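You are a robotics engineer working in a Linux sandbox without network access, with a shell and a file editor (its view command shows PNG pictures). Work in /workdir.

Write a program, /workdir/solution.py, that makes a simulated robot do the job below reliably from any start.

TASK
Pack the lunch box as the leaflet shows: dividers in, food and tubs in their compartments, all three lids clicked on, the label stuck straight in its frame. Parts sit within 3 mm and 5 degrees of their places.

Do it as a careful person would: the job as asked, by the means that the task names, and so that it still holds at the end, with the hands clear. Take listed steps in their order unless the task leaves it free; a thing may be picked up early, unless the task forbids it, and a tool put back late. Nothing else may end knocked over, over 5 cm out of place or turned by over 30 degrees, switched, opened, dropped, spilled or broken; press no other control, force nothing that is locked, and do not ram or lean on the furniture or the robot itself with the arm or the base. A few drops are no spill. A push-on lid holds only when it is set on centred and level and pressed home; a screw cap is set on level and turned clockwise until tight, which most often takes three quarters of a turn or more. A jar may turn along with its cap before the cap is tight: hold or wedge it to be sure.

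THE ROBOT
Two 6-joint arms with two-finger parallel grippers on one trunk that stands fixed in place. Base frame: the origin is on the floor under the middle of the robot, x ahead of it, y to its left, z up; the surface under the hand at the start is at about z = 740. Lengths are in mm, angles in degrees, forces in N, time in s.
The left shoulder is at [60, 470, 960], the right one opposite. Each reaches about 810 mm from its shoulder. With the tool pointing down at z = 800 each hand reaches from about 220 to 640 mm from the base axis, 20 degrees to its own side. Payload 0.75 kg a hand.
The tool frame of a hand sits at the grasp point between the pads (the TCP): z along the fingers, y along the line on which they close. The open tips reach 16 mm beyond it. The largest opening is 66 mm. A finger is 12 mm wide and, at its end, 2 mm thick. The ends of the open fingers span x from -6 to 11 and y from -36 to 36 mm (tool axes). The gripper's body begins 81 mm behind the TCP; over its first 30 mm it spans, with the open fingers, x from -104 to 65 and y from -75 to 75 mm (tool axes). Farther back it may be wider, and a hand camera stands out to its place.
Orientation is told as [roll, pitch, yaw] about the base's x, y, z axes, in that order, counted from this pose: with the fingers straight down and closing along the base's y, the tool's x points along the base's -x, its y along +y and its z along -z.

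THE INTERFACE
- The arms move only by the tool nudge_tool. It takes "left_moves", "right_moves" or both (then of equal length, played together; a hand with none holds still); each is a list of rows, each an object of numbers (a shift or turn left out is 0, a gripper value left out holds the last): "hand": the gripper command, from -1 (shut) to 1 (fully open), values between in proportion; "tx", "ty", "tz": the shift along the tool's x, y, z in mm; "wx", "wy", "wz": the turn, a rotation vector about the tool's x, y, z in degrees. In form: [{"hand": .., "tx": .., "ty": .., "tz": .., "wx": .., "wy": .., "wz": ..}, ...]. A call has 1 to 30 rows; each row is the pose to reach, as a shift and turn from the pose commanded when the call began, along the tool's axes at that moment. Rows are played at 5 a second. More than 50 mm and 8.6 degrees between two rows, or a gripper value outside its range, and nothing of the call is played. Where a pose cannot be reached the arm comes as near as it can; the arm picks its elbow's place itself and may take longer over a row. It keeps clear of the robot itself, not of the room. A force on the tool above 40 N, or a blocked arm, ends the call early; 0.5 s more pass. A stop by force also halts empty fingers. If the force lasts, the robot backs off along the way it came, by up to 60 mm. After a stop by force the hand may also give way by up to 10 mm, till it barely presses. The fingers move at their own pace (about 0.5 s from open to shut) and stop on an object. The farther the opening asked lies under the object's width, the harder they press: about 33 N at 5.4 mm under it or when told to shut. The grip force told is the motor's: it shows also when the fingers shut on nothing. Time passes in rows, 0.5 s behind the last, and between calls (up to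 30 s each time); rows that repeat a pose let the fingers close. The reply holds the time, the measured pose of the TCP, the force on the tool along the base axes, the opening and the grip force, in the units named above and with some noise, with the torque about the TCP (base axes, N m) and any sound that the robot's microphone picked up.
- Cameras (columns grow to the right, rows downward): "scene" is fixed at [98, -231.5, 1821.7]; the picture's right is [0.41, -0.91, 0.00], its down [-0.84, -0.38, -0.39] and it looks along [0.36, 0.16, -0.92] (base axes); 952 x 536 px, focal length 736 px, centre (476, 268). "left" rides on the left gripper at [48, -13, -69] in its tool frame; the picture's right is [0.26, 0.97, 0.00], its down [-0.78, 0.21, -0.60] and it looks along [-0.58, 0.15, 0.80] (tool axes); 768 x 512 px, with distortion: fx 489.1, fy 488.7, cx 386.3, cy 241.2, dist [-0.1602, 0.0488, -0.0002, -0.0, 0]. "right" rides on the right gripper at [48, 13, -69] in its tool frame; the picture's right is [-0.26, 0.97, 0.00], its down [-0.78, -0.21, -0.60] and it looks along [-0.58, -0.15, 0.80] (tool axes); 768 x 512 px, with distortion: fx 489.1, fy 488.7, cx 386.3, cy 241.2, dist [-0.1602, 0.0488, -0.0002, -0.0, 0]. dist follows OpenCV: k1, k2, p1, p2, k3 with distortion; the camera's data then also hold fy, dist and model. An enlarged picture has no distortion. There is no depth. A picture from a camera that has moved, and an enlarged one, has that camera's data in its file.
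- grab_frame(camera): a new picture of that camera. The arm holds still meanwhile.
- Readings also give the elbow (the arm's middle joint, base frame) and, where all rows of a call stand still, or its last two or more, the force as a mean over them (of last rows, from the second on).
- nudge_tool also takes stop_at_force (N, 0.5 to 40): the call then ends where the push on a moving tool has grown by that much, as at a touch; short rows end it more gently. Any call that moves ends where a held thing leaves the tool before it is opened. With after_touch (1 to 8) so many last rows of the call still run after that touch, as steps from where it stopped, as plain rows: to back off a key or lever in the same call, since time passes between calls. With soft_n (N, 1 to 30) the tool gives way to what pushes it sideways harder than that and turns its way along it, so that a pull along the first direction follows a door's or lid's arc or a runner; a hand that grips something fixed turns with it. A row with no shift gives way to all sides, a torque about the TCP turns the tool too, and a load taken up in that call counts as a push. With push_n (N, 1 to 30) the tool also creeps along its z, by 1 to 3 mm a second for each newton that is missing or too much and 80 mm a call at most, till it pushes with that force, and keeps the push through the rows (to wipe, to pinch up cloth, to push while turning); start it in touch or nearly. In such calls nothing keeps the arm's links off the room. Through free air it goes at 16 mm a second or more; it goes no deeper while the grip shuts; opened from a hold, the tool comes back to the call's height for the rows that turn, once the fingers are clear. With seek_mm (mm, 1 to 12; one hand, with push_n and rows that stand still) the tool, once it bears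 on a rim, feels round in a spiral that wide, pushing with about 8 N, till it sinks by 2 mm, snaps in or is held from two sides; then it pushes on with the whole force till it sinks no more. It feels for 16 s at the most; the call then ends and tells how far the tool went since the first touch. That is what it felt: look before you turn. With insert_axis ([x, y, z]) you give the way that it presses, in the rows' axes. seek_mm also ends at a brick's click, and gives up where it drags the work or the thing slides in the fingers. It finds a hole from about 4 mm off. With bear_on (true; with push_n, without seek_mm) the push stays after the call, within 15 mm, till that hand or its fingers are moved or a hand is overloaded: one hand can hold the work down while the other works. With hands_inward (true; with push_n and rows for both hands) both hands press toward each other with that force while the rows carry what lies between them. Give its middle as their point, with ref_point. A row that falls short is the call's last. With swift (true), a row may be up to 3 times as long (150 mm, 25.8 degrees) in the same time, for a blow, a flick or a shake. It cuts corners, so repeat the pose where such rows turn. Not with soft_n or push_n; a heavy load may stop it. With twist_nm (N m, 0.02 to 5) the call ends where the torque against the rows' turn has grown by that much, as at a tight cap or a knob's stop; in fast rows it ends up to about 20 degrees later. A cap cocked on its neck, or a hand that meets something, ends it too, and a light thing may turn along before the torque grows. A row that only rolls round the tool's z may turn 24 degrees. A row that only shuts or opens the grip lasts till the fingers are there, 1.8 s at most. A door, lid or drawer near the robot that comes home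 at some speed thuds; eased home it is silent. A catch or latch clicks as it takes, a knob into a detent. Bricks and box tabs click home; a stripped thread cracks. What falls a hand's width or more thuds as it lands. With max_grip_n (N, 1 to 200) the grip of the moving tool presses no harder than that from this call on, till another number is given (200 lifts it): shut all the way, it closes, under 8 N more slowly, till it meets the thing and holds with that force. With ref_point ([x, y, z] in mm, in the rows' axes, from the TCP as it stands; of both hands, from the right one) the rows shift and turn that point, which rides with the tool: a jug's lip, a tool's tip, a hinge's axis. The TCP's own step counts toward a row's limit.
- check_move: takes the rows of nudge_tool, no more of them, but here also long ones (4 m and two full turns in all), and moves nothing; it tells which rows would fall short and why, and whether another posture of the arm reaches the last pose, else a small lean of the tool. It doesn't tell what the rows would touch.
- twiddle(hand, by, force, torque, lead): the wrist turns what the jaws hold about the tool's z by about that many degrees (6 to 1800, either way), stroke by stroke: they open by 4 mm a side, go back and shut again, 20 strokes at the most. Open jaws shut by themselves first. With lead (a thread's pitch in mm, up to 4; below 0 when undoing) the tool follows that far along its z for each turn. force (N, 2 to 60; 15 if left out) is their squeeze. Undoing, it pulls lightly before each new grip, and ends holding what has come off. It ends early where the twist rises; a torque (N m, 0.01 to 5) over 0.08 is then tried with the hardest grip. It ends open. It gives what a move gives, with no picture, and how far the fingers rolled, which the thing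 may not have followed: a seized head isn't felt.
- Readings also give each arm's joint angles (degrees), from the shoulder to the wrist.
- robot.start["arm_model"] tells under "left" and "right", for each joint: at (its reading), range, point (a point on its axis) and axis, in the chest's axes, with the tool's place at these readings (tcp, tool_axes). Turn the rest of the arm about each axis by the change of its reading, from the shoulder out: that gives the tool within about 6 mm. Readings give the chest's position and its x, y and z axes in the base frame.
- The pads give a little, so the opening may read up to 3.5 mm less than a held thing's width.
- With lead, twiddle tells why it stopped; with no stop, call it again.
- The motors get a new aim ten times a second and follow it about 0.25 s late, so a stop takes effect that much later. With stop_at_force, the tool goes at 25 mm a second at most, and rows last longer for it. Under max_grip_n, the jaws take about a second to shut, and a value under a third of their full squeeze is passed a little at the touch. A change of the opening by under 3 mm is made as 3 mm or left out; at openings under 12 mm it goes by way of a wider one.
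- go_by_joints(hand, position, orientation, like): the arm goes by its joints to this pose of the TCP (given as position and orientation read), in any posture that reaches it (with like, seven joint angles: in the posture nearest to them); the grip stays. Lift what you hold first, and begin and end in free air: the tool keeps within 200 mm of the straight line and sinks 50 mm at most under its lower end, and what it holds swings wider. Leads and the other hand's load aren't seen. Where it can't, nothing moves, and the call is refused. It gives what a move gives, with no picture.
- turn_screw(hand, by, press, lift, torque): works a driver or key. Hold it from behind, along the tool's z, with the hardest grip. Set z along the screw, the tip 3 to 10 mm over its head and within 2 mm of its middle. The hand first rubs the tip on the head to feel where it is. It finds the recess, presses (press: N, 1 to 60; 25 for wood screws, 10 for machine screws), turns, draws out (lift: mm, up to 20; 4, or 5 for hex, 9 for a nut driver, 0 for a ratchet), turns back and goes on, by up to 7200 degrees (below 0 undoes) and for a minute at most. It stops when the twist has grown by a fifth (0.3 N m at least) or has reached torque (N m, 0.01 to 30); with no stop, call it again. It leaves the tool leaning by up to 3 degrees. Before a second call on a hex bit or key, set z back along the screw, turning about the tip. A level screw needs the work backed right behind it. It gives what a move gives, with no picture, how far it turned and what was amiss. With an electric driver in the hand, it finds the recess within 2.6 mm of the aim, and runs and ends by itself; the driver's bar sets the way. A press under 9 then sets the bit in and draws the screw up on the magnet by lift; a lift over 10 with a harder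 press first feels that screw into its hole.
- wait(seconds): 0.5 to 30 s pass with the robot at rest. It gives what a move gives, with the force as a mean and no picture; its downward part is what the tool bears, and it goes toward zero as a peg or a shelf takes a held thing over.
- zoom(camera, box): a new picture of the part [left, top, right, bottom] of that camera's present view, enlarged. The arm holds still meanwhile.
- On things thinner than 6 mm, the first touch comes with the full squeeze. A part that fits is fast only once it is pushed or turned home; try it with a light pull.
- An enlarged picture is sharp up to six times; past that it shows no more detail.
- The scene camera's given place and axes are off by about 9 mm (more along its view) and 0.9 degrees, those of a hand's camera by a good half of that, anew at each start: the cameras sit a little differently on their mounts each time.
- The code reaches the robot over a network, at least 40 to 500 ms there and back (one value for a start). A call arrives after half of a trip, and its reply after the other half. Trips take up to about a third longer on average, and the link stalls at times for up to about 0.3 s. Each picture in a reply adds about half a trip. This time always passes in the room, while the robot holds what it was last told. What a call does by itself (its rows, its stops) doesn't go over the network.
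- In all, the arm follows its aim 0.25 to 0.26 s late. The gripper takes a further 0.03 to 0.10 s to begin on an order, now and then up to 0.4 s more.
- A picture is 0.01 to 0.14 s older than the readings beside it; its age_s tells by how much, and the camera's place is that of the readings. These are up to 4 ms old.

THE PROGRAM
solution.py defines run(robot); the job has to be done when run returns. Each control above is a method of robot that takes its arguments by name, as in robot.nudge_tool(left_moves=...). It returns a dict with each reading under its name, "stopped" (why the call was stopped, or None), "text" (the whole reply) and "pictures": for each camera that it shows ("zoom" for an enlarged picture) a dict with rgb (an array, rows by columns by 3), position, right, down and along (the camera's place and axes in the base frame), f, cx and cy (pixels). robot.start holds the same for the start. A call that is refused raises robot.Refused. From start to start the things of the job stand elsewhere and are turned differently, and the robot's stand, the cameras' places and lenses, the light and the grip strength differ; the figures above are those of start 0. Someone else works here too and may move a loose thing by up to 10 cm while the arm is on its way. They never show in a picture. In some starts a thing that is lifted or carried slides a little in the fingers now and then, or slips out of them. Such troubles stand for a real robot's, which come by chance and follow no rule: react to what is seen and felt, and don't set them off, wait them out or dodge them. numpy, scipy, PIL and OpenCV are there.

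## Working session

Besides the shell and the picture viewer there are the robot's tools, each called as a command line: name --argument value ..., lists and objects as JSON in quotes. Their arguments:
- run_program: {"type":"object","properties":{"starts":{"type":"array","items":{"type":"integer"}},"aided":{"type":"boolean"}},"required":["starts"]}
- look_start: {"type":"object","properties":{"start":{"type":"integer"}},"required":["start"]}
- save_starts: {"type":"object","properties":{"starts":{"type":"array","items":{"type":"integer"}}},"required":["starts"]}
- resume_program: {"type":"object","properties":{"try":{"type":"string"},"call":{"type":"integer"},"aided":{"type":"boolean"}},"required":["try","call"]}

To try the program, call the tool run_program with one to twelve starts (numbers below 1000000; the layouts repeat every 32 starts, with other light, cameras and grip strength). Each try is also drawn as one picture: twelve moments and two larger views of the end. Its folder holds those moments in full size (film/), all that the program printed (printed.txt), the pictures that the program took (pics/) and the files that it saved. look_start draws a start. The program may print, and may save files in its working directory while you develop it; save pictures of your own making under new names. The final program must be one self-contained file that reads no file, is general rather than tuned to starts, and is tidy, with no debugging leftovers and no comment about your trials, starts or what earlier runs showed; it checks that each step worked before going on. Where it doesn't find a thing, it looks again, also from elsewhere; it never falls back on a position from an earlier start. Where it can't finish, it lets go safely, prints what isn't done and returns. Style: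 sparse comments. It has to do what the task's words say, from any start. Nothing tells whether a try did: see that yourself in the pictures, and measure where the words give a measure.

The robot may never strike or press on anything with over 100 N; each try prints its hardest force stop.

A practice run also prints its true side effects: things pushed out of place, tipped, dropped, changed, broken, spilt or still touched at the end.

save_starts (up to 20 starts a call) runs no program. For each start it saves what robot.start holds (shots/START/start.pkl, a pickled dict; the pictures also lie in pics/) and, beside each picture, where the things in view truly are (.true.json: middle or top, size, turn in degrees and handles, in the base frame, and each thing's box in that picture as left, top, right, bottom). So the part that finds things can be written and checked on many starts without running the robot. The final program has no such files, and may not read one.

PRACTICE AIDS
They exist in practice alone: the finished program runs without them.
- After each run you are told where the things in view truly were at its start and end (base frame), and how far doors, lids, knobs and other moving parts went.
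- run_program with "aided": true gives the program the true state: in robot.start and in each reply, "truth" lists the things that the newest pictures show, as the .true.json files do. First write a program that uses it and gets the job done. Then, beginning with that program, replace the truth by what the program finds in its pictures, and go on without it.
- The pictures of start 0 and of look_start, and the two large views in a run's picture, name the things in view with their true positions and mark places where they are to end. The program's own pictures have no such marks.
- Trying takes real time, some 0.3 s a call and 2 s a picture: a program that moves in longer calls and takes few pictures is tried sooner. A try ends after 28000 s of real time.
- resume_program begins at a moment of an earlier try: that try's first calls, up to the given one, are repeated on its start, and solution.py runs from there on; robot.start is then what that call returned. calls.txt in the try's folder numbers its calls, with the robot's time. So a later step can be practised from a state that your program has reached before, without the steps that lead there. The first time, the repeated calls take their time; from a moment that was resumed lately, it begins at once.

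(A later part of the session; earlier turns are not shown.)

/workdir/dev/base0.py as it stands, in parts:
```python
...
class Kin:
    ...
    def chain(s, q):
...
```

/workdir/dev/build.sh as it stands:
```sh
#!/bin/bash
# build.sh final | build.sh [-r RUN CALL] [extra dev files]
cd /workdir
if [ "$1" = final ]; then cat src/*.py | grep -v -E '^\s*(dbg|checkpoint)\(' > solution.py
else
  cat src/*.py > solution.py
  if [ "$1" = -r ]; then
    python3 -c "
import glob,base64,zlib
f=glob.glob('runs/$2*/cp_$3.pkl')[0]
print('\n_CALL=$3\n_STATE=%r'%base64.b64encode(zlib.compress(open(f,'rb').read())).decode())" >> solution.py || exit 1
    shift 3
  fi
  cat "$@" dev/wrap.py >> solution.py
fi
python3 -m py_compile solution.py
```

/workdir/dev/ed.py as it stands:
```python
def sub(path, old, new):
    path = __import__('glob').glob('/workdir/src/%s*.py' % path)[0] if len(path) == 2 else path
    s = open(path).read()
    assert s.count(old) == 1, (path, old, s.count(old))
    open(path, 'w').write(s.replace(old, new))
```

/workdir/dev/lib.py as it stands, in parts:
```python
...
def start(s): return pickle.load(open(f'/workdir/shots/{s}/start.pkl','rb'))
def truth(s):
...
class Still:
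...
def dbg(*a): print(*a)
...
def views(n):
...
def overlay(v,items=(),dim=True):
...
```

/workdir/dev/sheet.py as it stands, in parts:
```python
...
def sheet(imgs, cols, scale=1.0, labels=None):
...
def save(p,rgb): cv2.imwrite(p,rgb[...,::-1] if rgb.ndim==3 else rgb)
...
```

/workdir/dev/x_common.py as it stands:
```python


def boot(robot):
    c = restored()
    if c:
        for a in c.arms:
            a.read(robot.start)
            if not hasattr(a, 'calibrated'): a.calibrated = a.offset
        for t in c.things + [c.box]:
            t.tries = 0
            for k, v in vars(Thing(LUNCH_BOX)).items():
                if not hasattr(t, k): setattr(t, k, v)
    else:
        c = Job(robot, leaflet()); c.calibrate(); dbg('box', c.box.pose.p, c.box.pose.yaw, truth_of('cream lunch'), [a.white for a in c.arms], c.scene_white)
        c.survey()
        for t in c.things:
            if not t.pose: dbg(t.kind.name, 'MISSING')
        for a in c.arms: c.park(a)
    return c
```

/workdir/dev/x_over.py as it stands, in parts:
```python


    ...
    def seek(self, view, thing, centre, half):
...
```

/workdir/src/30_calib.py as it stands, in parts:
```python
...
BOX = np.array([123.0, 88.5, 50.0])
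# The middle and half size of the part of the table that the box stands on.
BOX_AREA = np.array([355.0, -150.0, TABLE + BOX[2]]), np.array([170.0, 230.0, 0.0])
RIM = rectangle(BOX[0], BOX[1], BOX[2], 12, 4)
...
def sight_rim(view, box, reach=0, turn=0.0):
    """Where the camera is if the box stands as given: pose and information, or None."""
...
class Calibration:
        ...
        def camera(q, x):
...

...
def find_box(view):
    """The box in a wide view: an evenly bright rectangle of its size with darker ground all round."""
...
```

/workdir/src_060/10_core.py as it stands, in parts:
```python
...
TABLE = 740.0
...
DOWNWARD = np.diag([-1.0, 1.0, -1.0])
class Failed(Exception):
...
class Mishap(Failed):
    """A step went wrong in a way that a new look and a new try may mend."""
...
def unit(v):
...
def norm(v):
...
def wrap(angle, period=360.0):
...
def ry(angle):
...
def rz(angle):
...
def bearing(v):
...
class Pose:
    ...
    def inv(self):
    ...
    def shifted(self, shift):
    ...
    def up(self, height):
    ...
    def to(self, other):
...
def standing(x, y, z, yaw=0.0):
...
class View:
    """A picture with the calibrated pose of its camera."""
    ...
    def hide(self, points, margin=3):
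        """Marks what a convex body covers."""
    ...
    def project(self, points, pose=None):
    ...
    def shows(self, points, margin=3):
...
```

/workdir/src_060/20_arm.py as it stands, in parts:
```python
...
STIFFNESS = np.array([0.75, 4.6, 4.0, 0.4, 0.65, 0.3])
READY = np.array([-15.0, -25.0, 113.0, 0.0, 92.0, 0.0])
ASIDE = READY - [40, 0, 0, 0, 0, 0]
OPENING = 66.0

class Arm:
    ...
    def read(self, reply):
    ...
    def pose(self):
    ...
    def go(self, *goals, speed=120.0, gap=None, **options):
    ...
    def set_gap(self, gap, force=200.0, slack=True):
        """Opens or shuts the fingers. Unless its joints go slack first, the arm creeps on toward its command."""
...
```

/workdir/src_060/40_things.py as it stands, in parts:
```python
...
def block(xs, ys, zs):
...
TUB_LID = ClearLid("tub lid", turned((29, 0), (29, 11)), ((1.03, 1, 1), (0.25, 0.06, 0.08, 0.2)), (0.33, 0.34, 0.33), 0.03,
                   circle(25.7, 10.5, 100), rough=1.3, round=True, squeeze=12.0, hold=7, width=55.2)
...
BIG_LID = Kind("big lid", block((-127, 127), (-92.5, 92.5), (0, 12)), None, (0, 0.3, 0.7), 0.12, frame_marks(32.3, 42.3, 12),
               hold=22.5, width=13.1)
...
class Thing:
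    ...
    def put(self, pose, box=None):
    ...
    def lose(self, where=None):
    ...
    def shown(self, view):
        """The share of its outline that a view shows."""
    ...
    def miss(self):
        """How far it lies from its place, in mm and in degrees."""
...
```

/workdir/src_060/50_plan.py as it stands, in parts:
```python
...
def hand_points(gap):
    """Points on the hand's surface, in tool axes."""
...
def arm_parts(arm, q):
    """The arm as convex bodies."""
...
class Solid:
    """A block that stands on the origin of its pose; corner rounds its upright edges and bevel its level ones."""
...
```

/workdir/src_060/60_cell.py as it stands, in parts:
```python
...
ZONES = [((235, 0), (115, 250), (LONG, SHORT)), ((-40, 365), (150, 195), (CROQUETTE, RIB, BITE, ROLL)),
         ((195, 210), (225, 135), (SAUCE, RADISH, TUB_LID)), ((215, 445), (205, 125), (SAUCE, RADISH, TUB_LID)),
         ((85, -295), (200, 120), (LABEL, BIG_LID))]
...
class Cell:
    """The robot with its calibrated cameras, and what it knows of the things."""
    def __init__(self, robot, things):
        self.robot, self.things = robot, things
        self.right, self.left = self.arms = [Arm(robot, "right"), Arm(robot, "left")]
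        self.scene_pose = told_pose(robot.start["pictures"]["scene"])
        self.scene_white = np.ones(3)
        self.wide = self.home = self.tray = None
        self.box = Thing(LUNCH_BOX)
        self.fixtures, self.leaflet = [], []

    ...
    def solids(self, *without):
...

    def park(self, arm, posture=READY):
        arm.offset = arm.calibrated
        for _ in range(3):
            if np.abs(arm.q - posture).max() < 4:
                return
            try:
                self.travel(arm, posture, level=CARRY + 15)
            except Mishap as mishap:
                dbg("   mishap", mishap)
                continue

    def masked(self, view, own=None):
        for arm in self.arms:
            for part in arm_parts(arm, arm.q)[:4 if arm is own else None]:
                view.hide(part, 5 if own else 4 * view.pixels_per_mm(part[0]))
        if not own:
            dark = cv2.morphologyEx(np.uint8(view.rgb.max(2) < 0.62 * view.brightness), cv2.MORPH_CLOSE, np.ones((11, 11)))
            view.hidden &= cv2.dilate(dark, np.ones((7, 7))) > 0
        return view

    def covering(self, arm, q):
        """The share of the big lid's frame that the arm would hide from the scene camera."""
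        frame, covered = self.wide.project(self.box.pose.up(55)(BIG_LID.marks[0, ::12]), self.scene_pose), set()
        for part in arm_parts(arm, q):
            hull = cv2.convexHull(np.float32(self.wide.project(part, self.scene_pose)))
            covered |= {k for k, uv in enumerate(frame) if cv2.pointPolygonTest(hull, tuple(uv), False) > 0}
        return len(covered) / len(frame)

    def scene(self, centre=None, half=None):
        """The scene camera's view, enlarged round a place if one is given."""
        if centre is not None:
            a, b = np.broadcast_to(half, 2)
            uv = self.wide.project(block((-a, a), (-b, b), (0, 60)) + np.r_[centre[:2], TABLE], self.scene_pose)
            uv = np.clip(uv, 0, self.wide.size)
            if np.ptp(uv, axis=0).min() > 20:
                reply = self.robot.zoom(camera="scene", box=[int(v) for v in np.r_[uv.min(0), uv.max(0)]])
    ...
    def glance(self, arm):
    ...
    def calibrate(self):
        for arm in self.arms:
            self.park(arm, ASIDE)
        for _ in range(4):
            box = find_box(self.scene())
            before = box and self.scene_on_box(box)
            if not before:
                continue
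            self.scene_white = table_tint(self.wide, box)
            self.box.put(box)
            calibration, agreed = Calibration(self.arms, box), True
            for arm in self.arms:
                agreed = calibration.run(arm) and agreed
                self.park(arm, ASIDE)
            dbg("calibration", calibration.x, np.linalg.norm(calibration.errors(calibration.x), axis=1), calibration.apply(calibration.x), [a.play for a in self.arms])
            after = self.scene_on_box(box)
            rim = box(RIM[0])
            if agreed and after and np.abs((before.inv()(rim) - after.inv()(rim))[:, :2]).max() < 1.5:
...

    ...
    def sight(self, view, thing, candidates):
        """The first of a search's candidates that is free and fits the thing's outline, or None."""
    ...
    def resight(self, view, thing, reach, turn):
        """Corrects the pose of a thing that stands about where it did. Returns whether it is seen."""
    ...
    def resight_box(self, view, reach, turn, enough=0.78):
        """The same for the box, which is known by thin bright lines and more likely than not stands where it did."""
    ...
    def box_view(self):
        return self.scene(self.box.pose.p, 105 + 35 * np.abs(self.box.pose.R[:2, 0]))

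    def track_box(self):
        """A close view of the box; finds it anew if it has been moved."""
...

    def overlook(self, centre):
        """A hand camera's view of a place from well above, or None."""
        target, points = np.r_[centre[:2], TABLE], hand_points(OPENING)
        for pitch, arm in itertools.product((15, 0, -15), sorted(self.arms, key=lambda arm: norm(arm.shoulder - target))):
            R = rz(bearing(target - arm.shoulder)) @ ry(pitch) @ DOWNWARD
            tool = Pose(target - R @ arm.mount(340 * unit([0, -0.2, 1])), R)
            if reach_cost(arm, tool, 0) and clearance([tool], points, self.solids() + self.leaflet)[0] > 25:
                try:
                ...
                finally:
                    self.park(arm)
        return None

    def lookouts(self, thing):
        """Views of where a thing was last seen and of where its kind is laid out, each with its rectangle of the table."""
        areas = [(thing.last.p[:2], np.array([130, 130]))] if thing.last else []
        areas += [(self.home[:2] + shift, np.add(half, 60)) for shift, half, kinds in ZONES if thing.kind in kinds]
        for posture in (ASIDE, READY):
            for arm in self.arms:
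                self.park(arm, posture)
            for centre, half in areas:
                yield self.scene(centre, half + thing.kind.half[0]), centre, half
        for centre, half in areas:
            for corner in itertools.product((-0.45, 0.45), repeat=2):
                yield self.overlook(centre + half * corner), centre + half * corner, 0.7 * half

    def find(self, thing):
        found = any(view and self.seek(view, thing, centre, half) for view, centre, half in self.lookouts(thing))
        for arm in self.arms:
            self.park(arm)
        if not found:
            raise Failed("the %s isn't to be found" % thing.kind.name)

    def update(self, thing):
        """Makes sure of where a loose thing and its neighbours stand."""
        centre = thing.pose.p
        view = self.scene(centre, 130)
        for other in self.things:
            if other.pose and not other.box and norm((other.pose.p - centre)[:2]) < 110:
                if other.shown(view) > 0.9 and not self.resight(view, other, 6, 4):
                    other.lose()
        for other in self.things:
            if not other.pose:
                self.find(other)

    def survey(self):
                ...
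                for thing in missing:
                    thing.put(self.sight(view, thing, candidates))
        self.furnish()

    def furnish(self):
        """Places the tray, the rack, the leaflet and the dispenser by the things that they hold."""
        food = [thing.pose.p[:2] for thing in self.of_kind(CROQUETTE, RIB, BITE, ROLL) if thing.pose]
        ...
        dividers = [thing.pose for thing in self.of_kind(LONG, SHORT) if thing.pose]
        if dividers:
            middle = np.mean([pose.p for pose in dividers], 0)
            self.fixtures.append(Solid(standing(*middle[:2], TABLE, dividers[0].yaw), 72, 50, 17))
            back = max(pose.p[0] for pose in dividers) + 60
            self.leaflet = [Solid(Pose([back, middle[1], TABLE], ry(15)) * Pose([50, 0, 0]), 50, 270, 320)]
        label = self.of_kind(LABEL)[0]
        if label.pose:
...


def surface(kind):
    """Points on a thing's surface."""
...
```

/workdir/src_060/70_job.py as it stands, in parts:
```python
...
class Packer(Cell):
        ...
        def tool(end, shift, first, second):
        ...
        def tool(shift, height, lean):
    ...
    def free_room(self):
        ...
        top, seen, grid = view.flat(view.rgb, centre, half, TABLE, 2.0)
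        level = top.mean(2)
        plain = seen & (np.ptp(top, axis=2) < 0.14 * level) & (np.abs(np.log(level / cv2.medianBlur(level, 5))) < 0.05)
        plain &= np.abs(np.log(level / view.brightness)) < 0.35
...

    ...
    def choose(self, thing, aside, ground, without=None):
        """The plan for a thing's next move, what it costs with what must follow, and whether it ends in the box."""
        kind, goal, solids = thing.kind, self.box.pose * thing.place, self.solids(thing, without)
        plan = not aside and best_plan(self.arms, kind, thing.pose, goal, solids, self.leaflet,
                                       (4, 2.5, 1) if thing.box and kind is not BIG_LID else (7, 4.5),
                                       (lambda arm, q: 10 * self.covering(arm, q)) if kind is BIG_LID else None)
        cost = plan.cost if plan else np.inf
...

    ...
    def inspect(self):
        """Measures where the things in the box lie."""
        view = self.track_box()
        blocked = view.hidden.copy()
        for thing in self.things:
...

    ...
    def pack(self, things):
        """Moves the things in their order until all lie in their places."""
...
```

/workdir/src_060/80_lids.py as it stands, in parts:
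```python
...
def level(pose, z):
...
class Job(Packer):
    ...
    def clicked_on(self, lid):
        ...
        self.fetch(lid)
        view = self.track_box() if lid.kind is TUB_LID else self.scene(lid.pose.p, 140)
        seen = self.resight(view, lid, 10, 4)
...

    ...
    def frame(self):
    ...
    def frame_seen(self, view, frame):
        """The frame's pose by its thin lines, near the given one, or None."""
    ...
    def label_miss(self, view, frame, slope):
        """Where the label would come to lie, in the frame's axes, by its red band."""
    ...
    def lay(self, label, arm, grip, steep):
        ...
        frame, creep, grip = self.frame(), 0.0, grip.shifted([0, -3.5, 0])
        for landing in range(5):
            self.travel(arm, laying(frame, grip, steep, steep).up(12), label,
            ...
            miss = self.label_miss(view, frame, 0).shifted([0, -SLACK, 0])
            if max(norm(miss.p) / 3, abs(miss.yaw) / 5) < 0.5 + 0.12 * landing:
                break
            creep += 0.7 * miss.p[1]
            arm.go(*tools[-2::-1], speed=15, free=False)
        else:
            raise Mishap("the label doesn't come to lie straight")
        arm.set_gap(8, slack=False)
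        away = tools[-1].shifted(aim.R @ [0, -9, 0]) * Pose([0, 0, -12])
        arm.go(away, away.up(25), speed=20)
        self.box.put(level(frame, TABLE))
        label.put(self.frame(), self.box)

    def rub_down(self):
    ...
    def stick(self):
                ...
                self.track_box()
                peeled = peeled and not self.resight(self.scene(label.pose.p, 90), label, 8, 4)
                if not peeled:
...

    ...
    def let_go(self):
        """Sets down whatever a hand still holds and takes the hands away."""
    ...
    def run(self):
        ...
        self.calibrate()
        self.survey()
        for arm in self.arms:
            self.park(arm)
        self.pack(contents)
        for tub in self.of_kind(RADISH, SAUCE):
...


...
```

```bash
cd /workdir && python3 - <<'E'
exec(open('dev/ed.py').read())
sub('80','''            if max(norm(miss.p) / 3, abs(miss.yaw) / 5) < 0.5 + 0.12 * landing:
                break
            creep += 0.7 * miss.p[1]
            arm.go(*tools[-2::-1], speed=15, free=False)
        else:
            raise Mishap("the label doesn't come to lie straight")
        arm.set_gap(8, slack=False)
        away = tools[-1].shifted(aim.R @ [0, -9, 0]) * Pose([0, 0, -12])
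        arm.go(away, away.up(25), speed=20)
        self.box.put(level(frame, TABLE))
        label.put(self.frame(), self.box)
''','''            if max(norm(miss.p) / 3, abs(miss.yaw) / 5) > 0.5 + 0.12 * min(landing, 4):
                creep += 0.7 * miss.p[1]
                arm.go(*tools[-2::-1], speed=15, free=False)
            elif self.stays(arm, tools[-1], frame):
                self.box.put(level(frame, TABLE))
                return label.put(self.frame(), self.box)
        raise Mishap("the label doesn't come to lie straight")

    def stays(self, arm, tool, frame):
        """Lets go of the label and returns whether it stays on the lid; if it clings to a finger, grips it again."""
        arm.set_gap(8, slack=False)
        away = tool.shifted(frame.R @ [0, -9, 0]) * Pose([0, 0, -12])
        arm.go(away, speed=15)
        arm.go(away.up(20), speed=20)
        view = self.glance(arm)
        try:
            if norm(self.label_miss(view, self.frame_seen(view, frame) or frame, 0).p) < 7:
                return True
        except Mishap:
            pass
        arm.set_gap(0)
        return False
''')
sub('80',"for landing in range(5):","for landing in range(6):")
sub('70',"level = top.mean(2)\n","level = top.mean(2) + 1\n")
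E
python3 - <<'E'
exec(open('dev/lib.py').read())
S=[102,134,203,212,235,262,284,115,230,200,296,249]
save('v/a.png',sheet([start(s)['pictures']['scene']['rgb'] for s in S],3,0.62,S))
for s in S:
    p=start(s)['pictures']['scene']; print(s,np.array(p['position']),p['f'],p['rgb'].shape)
E
```

```text
102 [ 142.1 -888.4 1530.1] 704.1 (536, 952, 3)
134 [ 172.8 -829.1 1601.1] 563.0 (536, 952, 3)
203 [  40.2 -982.8 1383.1] 701.2 (536, 952, 3)
212 [ 140.9 -764.2 1581.3] 546.2 (536, 952, 3)
235 [ 139.8 -969.2 1466.4] 654.5 (536, 952, 3)
262 [ 206.9 -936.3 1492.2] 592.6 (536, 952, 3)
284 [ 206.5 -859.3 1469.6] 542.2 (536, 952, 3)
115 [ -25.5  760.7 1365.6] 736.3 (536, 952, 3)
230 [ 156.1  590.1 1412.2] 604.3 (536, 952, 3)
200 [-161.3 -700.  2004.4] 736.3 (536, 952, 3)
296 [-387.6 -963.5 2241. ] 736.3 (536, 952, 3)
249 [ 117.1  179.2 1785.6] 477.6 (536, 952, 3)
```

View /workdir/v/a.png

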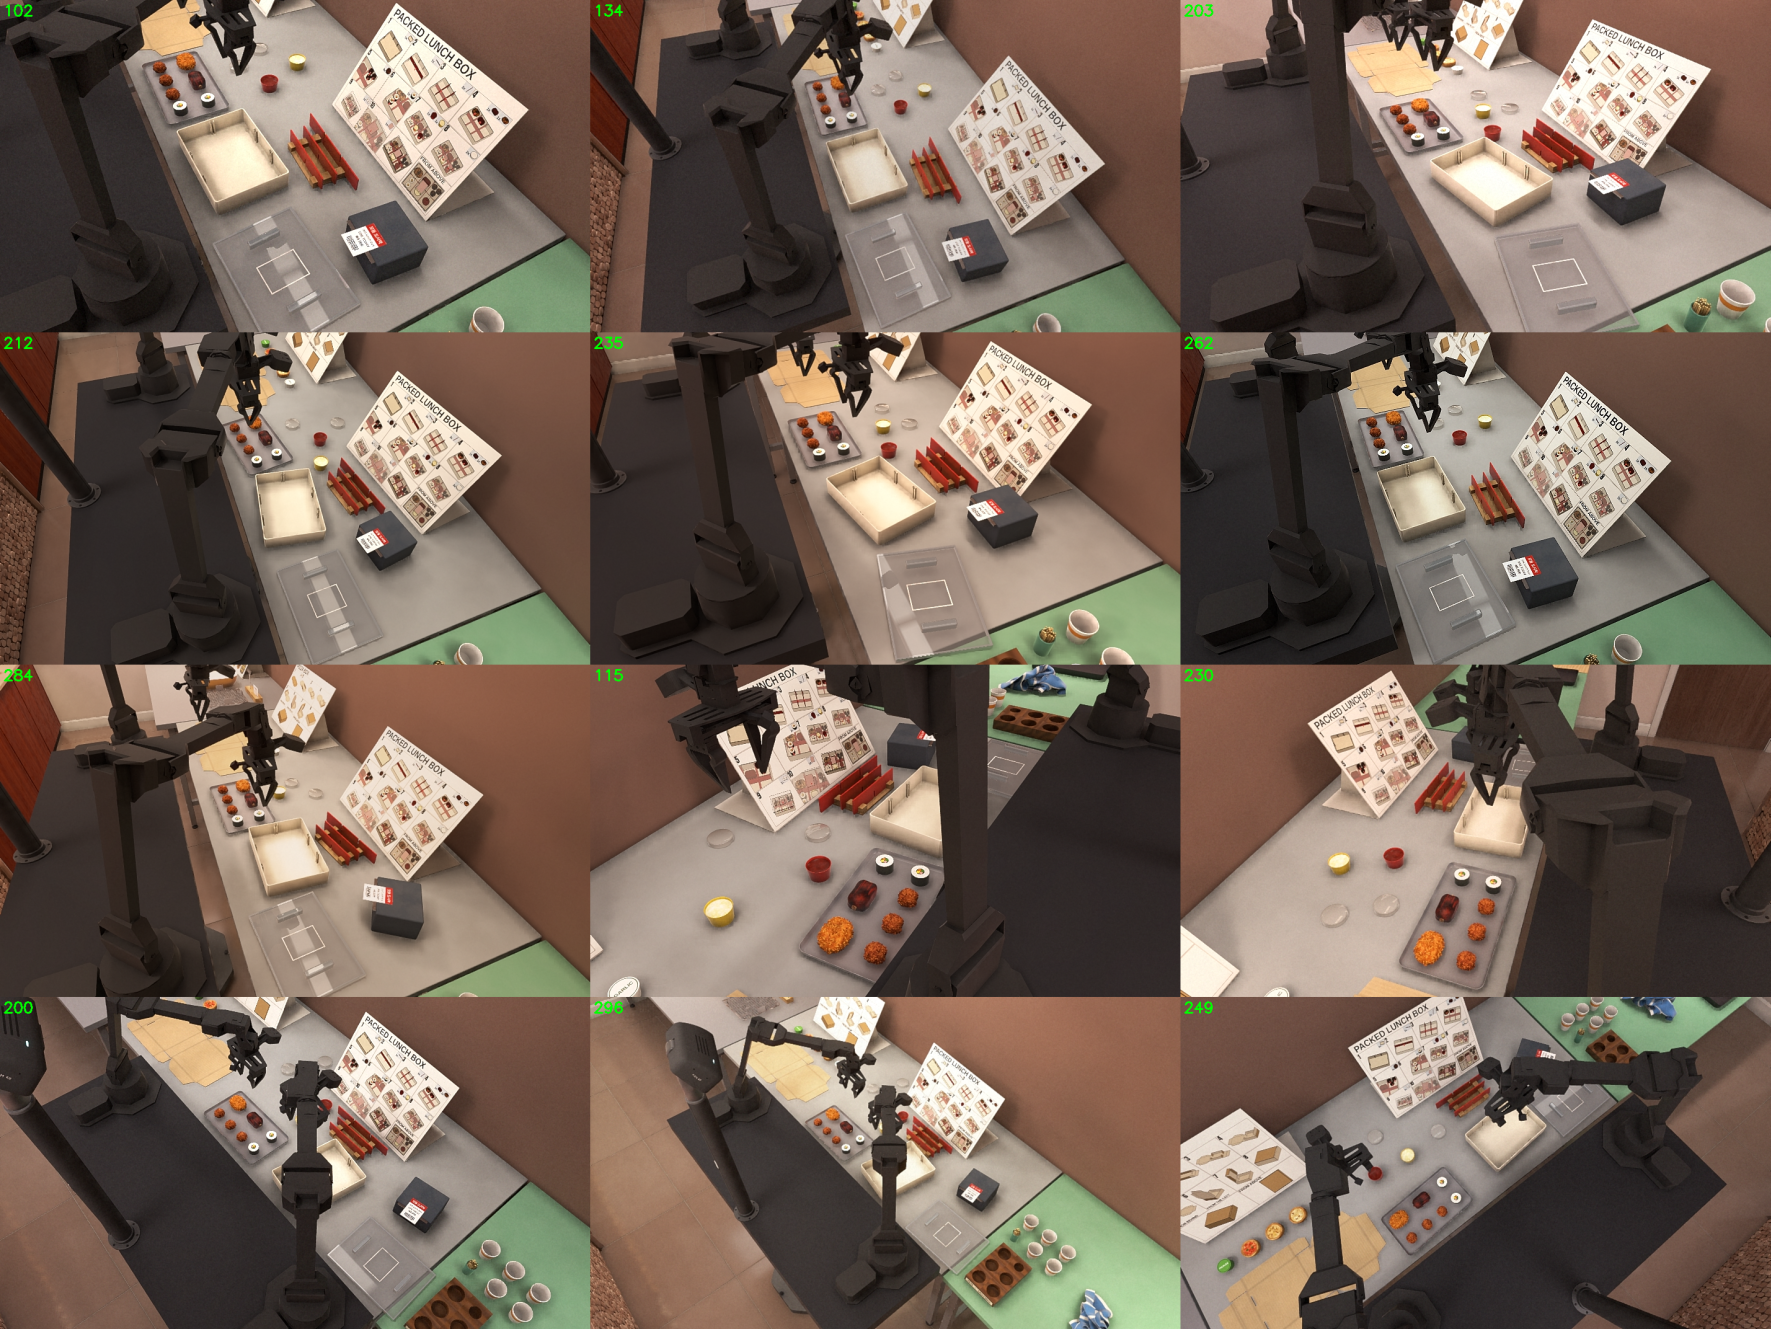

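```bash
cd /workdir && python3 - <<'E'
exec(open('dev/lib.py').read())
V=views('059_start100'); ks=[k for k in V if 'scene' not in V[k].name][:6]; print(ks)
save('v/a.png',sheet([overlay(V[k]) for k in ks],3,0.7,ks))
for k in ks: print(k,V[k].pose.p,V[k].pose.R[:,2],V[k].pose.R[:,0])
E
```

```text
[74, 84, 94, 106, 110, 122]
74 [ 401.6  -267.55 1066.26] [ 0.39 -0.01 -0.92] [-0.17  0.98 -0.09]
84 [ 123.79  152.69 1065.47] [ 0.27 -0.28 -0.92] [0.84 0.54 0.08]
94 [ 123.91  152.26 1068.71] [ 0.26 -0.27 -0.93] [0.84 0.54 0.08]
106 [ 265.15 -111.15 1039.18] [ 0.47  0.36 -0.81] [-0.63  0.78 -0.02]
110 [ 311.56  170.57 1066.53] [ 0.36 -0.12 -0.92] [0.5  0.86 0.08]
122 [ 264.73 -111.92 1040.67] [ 0.47  0.37 -0.8 ] [-0.63  0.77 -0.02]
```

View /workdir/v/a.png

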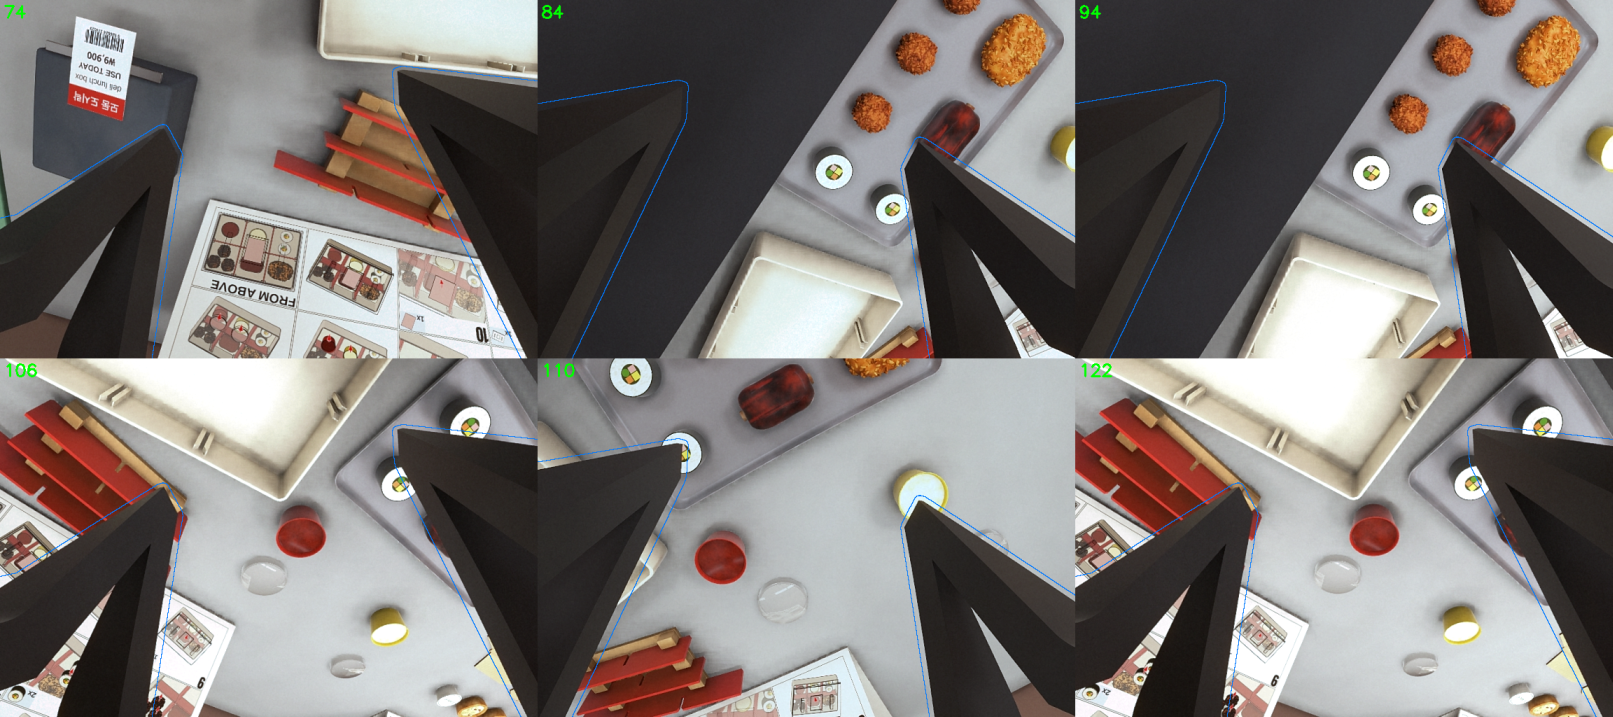

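```bash
cd /workdir && grep -n "READY\|ASIDE\|covering\|overlook" src/*.py dev/x_common.py dev/x_over.py | cut -c1-140; python3 - <<'E'
exec(open('dev/ed.py').read())
sub('20','''READY = np.array([-15.0, -25.0, 113.0, 0.0, 92.0, 0.0])
ASIDE = READY - [40, 0, 0, 0, 0, 0]
''','''# Where an arm may wait, swung outward: drawn in, or with the elbow out too.
RESTS = np.array([[swing, -25.0, 113, 0, 92, 0] for swing in range(-15, -116, -10)]
                 + [[swing, 15.0, 85, 0, 80, 0] for swing in range(-55, -116, -10)])
''')
sub('30','''BOX_AREA = np.array([355.0, -150.0, TABLE + BOX[2]]), np.array([170.0, 230.0, 0.0])''','''BOX_AREA = np.array([355.0, -150.0, TABLE]), np.array([170.0, 230.0])''')
sub('60','''        self.scene_white = np.ones(3)
        self.wide = self.home = self.tray = None
''','''        self.scene_white = np.ones(3)
        self.wide = View(robot.start["pictures"]["scene"], self.scene_pose)
        self.home = self.tray = None
''')
sub('60','''    def park(self, arm, posture=READY):
        arm.offset = arm.calibrated
        for _ in range(3):
''','''    def box_area(self):
        return (self.box.pose.p, 105 + 35 * np.abs(self.box.pose.R[:2, 0])) if self.box.pose else BOX_AREA

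    def park(self, arm, *area):
        """Takes an arm to a near rest in which it leaves an area, or else the box, in the scene camera's sight."""
        arm.offset, points = arm.calibrated, spread(*(area or self.box_area()))
        posture = min(RESTS, key=lambda q: self.covering(arm, q, points) + np.abs(q - arm.q)[:2] @ [1e-4, 3e-4] + 0.02 * (q[1] > 0))
        for _ in range(3):
''')
sub('60','''    def covering(self, arm, q):
        """The share of the big lid's frame that the arm would hide from the scene camera."""
        frame, covered = self.wide.project(self.box.pose.up(55)(BIG_LID.marks[0, ::12]), self.scene_pose), set()
        for part in arm_parts(arm, q):
            hull = cv2.convexHull(np.float32(self.wide.project(part, self.scene_pose)))
            covered |= {k for k, uv in enumerate(frame) if cv2.pointPolygonTest(hull, tuple(uv), False) > 0}
        return len(covered) / len(frame)

    def scene(self, centre=None, half=None):
        """The scene camera's view, enlarged round a place if one is given."""
        if centre is not None:
            a, b = np.broadcast_to(half, 2)
            uv = self.wide.project(block((-a, a), (-b, b), (0, 60)) + np.r_[centre[:2], TABLE], self.scene_pose)
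            uv = np.clip(uv, 0, self.wide.size)
''','''    def covering(self, arm, q, points):
        """The share of these points that the arm would hide from the scene camera."""
        view = copy.copy(self.wide)
        view.pose, view.hidden = self.scene_pose, np.zeros_like(view.hidden)
        for part in arm_parts(arm, q):
            view.hide(part, 2)
        return 1 - view.shows(points).mean()

    def scene(self, centre=None, half=None):
        """The scene camera's view, enlarged round a place if one is given; arms at rest make way for that."""
        if centre is not None:
            for arm in self.arms:
                if np.abs(RESTS - arm.q).max(1).min() < 4:
                    self.park(arm, centre, half)
            uv = np.clip(self.wide.project(spread(centre, half), self.scene_pose), 0, self.wide.size)
''')
sub('60','''        for arm in self.arms:
            self.park(arm, ASIDE)
        for _ in range(4):
            box = find_box(self.scene())
''','''        for arm in self.arms:
            self.park(arm)
        for _ in range(4):
            box = find_box(self.scene())
''')
sub('60','''                self.park(arm, ASIDE)
            dbg("calibration"''','''                self.park(arm)
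            dbg("calibration"''')
sub('60','''        return self.scene(self.box.pose.p, 105 + 35 * np.abs(self.box.pose.R[:2, 0]))
''','''        return self.scene(*self.box_area())
''')
sub('60','''                self.park(arm, ASIDE)
            self.resight_box(self.scene(self.box.pose.p, 260), 130, 50)
        raise Failed("the box isn't to be found")
''','''                self.park(arm)
            self.resight_box(self.scene(self.box.pose.p, 260), 130, 50)
        raise Failed("the box isn't to be found")

    @property
    def overhead(self):
        """Whether the scene camera looks down steeply enough to measure by."""
        return unit(self.scene_pose.p - self.home)[2] > 0.89

    def inside_view(self):
        """Tracks the box and returns a view into it from above."""
        view = self.track_box()
        for _ in range(0 if self.overhead else 2):
            above = self.overlook(self.box.pose.p, 395, self.box.pose.yaw)
            seen = above and sight_rim(above, self.box.pose, 24, 1.5)
            dbg("   above", above and seen and above.pose.to(seen[0]))
            if seen:
                above.pose = seen[0]
                return above
        return view
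''')
sub('60','''    def overlook(self, centre):
        """A hand camera's view of a place from well above, or None."""
        target, points = np.r_[centre[:2], TABLE], hand_points(OPENING)
        for pitch, arm in itertools.product((15, 0, -15), sorted(self.arms, key=lambda arm: norm(arm.shoulder - target))):
            R = rz(bearing(target - arm.shoulder)) @ ry(pitch) @ DOWNWARD
            tool = Pose(target - R @ arm.mount(340 * unit([0, -0.2, 1])), R)
''','''    def overlook(self, centre, distance=320, yaw=None):
        """A hand camera's view of a place from above, or None. What lies along yaw shows between the fingers."""
        target, points = np.r_[centre[:2], TABLE], hand_points(OPENING)
        for lean, arm in itertools.product((0, 8, 16, 28, 42), sorted(self.arms, key=lambda arm: norm(arm.shoulder - target))):
            outward = bearing(target - arm.shoulder)
            R = rz(outward + (wrap(yaw - outward, 180) if yaw is not None else 0)) @ ry(-lean) @ rz(-90) @ DOWNWARD
            tool = Pose(target, R) * Pose([-arm.mount.p[1], 0, -distance]) * arm.mount.inv()
''')
sub('60','''        for posture in (ASIDE, READY):
            for arm in self.arms:
                self.park(arm, posture)
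            for centre, half in areas:
                yield self.scene(centre, half + thing.kind.half[0]), centre, half
        for centre, half in areas:
            for corner in itertools.product((-0.45, 0.45), repeat=2):
                yield self.overlook(centre + half * corner), centre + half * corner, 0.7 * half

    def find(self, thing):
        found = any(view and self.seek(view, thing, centre, half) for view, centre, half in self.lookouts(thing))
        for arm in self.arms:
            self.park(arm)
        if not found:
            raise Failed("the %s isn't to be found" % thing.kind.name)

    def update(self, thing):
        """Makes sure of where a loose thing and its neighbours stand."""
        centre = thing.pose.p
        view = self.scene(centre, 130)
        for other in self.things:
            if other.pose and not other.box and norm((other.pose.p - centre)[:2]) < 110:
                if other.shown(view) > 0.9 and not self.resight(view, other, 6, 4):
                    other.lose()
        for other in self.things:
            if not other.pose:
                self.find(other)
''','''        by_scene = ((self.scene(centre, half + thing.kind.half[0]), centre, half) for centre, half in areas)
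        by_hand = ((self.overlook(centre + half * corner), centre + half * corner, 0.7 * half)
                   for centre, half in areas for corner in [(0, 0), *itertools.product((-0.45, 0.45), repeat=2)])
        return itertools.chain(*(by_scene, by_hand)[::1 if self.overhead else -1])

    def find(self, thing):
        for arm in self.arms:
            self.park(arm)
        if not any(view and self.seek(view, thing, centre, half) for view, centre, half in self.lookouts(thing)):
            raise Failed("the %s isn't to be found" % thing.kind.name)

    def find_lost(self):
        for thing in self.things:
            if not thing.pose:
                self.find(thing)

    def update(self, thing):
        """Makes sure of where a loose thing and its neighbours stand."""
        centre = thing.pose.p
        view = not self.overhead and self.overlook(centre, 320, None if thing.kind.round else thing.pose.yaw) or self.scene(centre, 130)
        for other in self.things:
            if other.pose and not other.box and norm((other.pose.p - centre)[:2]) < 110:
                if other.shown(view) > 0.9 and not self.resight(view, other, 6 if self.overhead else 14, 4):
                    other.lose()
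        self.find_lost()
''')
sub('60','''                    thing.put(self.sight(view, thing, candidates))
        self.furnish()
''','''                    thing.put(self.sight(view, thing, candidates))
        self.furnish()
        self.find_lost()
        self.furnish()
''')
sub('60','''        if dividers:
            middle = np.mean([pose.p for pose in dividers], 0)
            self.fixtures.append(Solid(standing(*middle[:2], TABLE, dividers[0].yaw), 72, 50, 17))
            back = max(pose.p[0] for pose in dividers) + 60
            self.leaflet = [Solid(Pose([back, middle[1], TABLE], ry(15)) * Pose([50, 0, 0]), 50, 270, 320)]
''','''        dividers = dividers or [standing(*self.home[:2] + ZONES[0][0], TABLE, -90)]
        middle, back = np.mean([pose.p for pose in dividers], 0), max(pose.p[0] for pose in dividers) + 60
        self.fixtures = [Solid(standing(*middle[:2], TABLE, dividers[0].yaw), 72, 50, 17)]
        self.leaflet = [Solid(Pose([back, middle[1], TABLE], ry(15)) * Pose([50, 0, 0]), 50, 270, 320)]
''')
sub('60','''def surface(kind):''','''def spread(centre, half):
    """Points all over a rectangle of the table, on it and as high as the box."""
    return block(*(np.linspace(-h, h, 13) for h in np.broadcast_to(half, 2)), (0, 60)) + np.r_[centre[:2], TABLE]


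def surface(kind):''')
sub('70','''        kind, goal, solids = thing.kind, self.box.pose * thing.place, self.solids(thing, without)
''','''        kind, goal, solids = thing.kind, self.box.pose * thing.place, self.solids(thing, without)
        frame = self.box.pose.up(55)(BIG_LID.marks[0, ::12])
''')
sub('70','10 * self.covering(arm, q))','10 * self.covering(arm, q, frame))')
sub('70','''        view = self.track_box()
        blocked = view.hidden.copy()''','''        view = self.inside_view()
        blocked = view.hidden.copy()''')
sub('80','view = self.track_box() if lid.kind is TUB_LID','view = self.inside_view() if lid.kind is TUB_LID')
sub('80','''        self.survey()
        for arm in self.arms:
            self.park(arm)
''','''        self.survey()
''')
sub('80','self.scene(label.pose.p, 90), label, 8, 4)','self.scene(label.pose.p, 90), label, 14, 4)')
E
python3 - <<'E'
exec(open('/workdir/dev/lib.py').read())
print(rz(-90)@DOWNWARD)
E
```

```text
src/20_arm.py:12:READY = np.array([-15.0, -25.0, 113.0, 0.0, 92.0, 0.0])
src/20_arm.py:13:ASIDE = READY - [40, 0, 0, 0, 0, 0]
src/60_cell.py:95:    def park(self, arm, posture=READY):
src/60_cell.py:115:    def covering(self, arm, q):
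src/60_cell.py:176:            self.park(arm, ASIDE)
src/60_cell.py:187:                self.park(arm, ASIDE)
src/60_cell.py:242:                self.park(arm, ASIDE)
src/60_cell.py:267:    def overlook(self, centre):
src/60_cell.py:287:        for posture in (ASIDE, READY):
src/60_cell.py:294:                yield self.overlook(centre + half * corner), centre + half * corner, 0.7 * half
src/70_job.py:342:                                       (lambda arm, q: 10 * self.covering(arm, q)) if kind is BIG_LID else None)
[[-0.  1.  0.]
 [ 1.  0.  0.]
 [ 0.  0. -1.]]
```

```bash
cd /workdir && python3 - <<'E'
exec(open('dev/ed.py').read())
sub('60',"np.zeros_like(view.hidden)","np.zeros(view.grey.shape, bool)")
E
cat > t_park.py <<'E'
exec(open('/workdir/dev/lib.py').read())
import time
def choose(c,arm,*area):
    pts=spread(*area); f=lambda q: c.covering(arm,q,pts)
    base=1-c.wide.shows(pts).mean()
    q=min(RESTS,key=lambda q: f(q)+np.abs(q-arm.q)[:2]@[1e-4,3e-4]+0.02*(q[1]>0)); arm.q=q
    return '%d%s/%d'%(q[0],'s' if q[1]>0 else '',100*(f(q)-base)+0.5)
t=time.time()
for s in (102,134,203,212,235,262,284,115,230,200,296,249,240,258,0,17,201,202,204,205):
    st=start(s); c=Cell(Still(st),[])
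    b=[t for t in truth(s) if 'cream' in t['name']][0]; B=standing(*b['centre'][:2],TABLE,b['yaw'])
    for a in c.arms:
        c.box.put(None); o=[choose(c,a,*c.box_area())]; c.box.put(B); o.append(choose(c,a,*c.box_area()))
        o+=[choose(c,a,B.p[:2]+sh,np.add(h,25)) for sh,h,_ in ZONES]; o.append(choose(c,a,*c.box_area()))
        print(s,a.side[0],*o,end='   |   ')
    c.home=B.p; print(c.overhead)
print(time.time()-t)
E
python3 t_park.py
```

```text
102 r -85/0 -85/0 -85/0 -85/0 -85/0 -85/0 -85/0 -85/0   |   102 l -15/0 -15/0 -15/0 -15/0 -15/0 -15/0 -15/0 -15/0   |   False
134 r -75/0 -75/0 -75/0 -75/0 -75/0 -75/0 -85/0 -85/0   |   134 l -15/0 -15/0 -15/0 -15/0 -15/0 -15/0 -15/0 -15/0   |   False
203 r -105/1 -105/0 -105/0 -105/3 -105/0 -105/0 -105/0 -105/0   |   203 l -15/0 -15/0 -15/0 -15/0 -15/0 -15/0 -15/0 -15/0   |   False
212 r -85/0 -85/0 -85/0 -85/0 -85/0 -85/0 -85/0 -85/0   |   212 l -15/0 -15/0 -15/0 -15/0 -15/0 -15/0 -15/0 -15/0   |   False
235 r -95/0 -95/0 -95/0 -95/0 -95/0 -95/0 -95/0 -95/0   |   235 l -15/0 -15/0 -15/0 -15/0 -15/0 -15/0 -15/0 -15/0   |   False
262 r -85/0 -85/0 -85/0 -85/0 -85/0 -85/0 -85/0 -85/0   |   262 l -15/0 -15/0 -15/0 -15/0 -15/0 -15/0 -15/0 -15/0   |   False
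284 r -75/0 -75/0 -75/0 -75/0 -75/0 -75/0 -75/0 -75/0   |   284 l -15/0 -15/0 -15/0 -15/0 -15/0 -15/0 -15/0 -15/0   |   False
115 r -15/0 -15/0 -15/0 -15/0 -15/0 -15/0 -15/0 -15/0   |   115 l -15/46 -15/1 -115s/0 -15/12 -115/6 -115/0 -55s/39 -15/1   |   False
230 r -15/0 -15/0 -15/0 -15/0 -15/0 -15/0 -15/0 -15/0   |   230 l -55/0 -55/0 -55/0 -65/0 -65/0 -65/0 -65/0 -65/0   |   False
200 r -75s/0 -75s/0 -75/0 -75/0 -75/0 -75/0 -115s/0 -115s/0   |   200 l -15/0 -15/0 -15/0 -15/0 -15/0 -15/0 -15/0 -15/0   |   False
296 r -115s/4 -115s/0 -115/0 -35/0 -15/1 -15/0 -115s/7 -115s/0   |   296 l -15/0 -15/0 -15/0 -15/0 -15/0 -15/0 -15/0 -15/0   |   False
249 r -15/0 -15/0 -15/0 -15/0 -15/0 -15/0 -15/0 -15/0   |   249 l -15/0 -15/0 -15/0 -15/0 -15/0 -15/0 -15/0 -15/0   |   True
240 r -15/0 -15/0 -15/0 -15/0 -15/0 -15/0 -15/0 -15/0   |   240 l -15/0 -15/0 -15/0 -15/0 -15/0 -15/0 -15/0 -15/0   |   True
258 r -15/0 -15/0 -15/0 -15/0 -15/0 -15/0 -105s/0 -115/0   |   258 l -15/0 -15/0 -15/0 -15/0 -15/0 -15/0 -15/0 -15/0   |   True
0 r -15/0 -15/0 -15/0 -15/0 -15/0 -15/0 -25/0 -25/0   |   0 l -15/0 -15/0 -15/0 -15/0 -15/0 -15/0 -15/0 -15/0   |   True
17 r -15/0 -15/0 -15/0 -15/0 -15/0 -15/0 -15/0 -15/0   |   17 l -15/0 -15/0 -15/0 -15/0 -15/0 -15/0 -15/0 -15/0   |   True
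201 r -15/0 -15/0 -15/0 -15/0 -15/0 -15/0 -25/0 -25/0   |   201 l -15/0 -15/0 -15/0 -15/0 -15/0 -15/0 -15/0 -15/0   |   True
202 r -15/0 -15/0 -15/0 -15/0 -15/0 -15/0 -25/0 -25/0   |   202 l -15/0 -15/0 -15/0 -15/0 -15/0 -15/0 -15/0 -15/0   |   True
204 r -15/0 -15/0 -15/0 -15/0 -15/0 -15/0 -35/0 -35/0   |   204 l -15/0 -15/0 -15/0 -15/0 -15/0 -15/0 -15/0 -15/0   |   True
205 r -15/0 -15/0 -15/0 -15/0 -15/0 -15/0 -15/0 -15/0   |   205 l -15/0 -15/0 -15/0 -15/0 -15/0 -15/0 -15/0 -15/0   |   True
12.2206871509552
```

```bash
cd /workdir && python3 - <<'E'
exec(open('dev/ed.py').read())
sub('60','''        for arm in self.arms:
            self.park(arm)
        for _ in range(4):
            box = find_box(self.scene())
''','''        for shift, part in ((0, 1), (0, 0.6), (-130, 0.6), (130, 0.6), (0, 1)):
            for arm in self.arms:
                self.park(arm, BOX_AREA[0] + [0, shift, 0], part * BOX_AREA[1])
            box = find_box(self.scene())
''')
sub('dev/x_common.py','''        for t in c.things:
            if not t.pose: dbg(t.kind.name, 'MISSING')
        for a in c.arms: c.park(a)
''','''        for t in c.things:
            dbg('SURVEY', t.kind.name, t.pose.p, '%.0f' % t.pose.yaw, [x for x in sorted(robot.start.get('truth') or [], key=lambda x: norm(x['centre'][:2] - t.pose.p[:2]))[:1] for x in [(x['name'], t.pose.p[:2] - x['centre'][:2])]])
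''')
E
cat > dev/x_first.py <<'E'


def run(robot):
    c = boot(robot)
    try:
        c.pack(c.things[:1])
        print('DONE')
    except (Failed, robot.Refused) as reason:
        print('FAILED', reason); _tb.print_exc(file=_sys.stdout); c.let_go()
E
dev/build.sh dev/x_common.py dev/x_first.py
```

```text
(no output)
```

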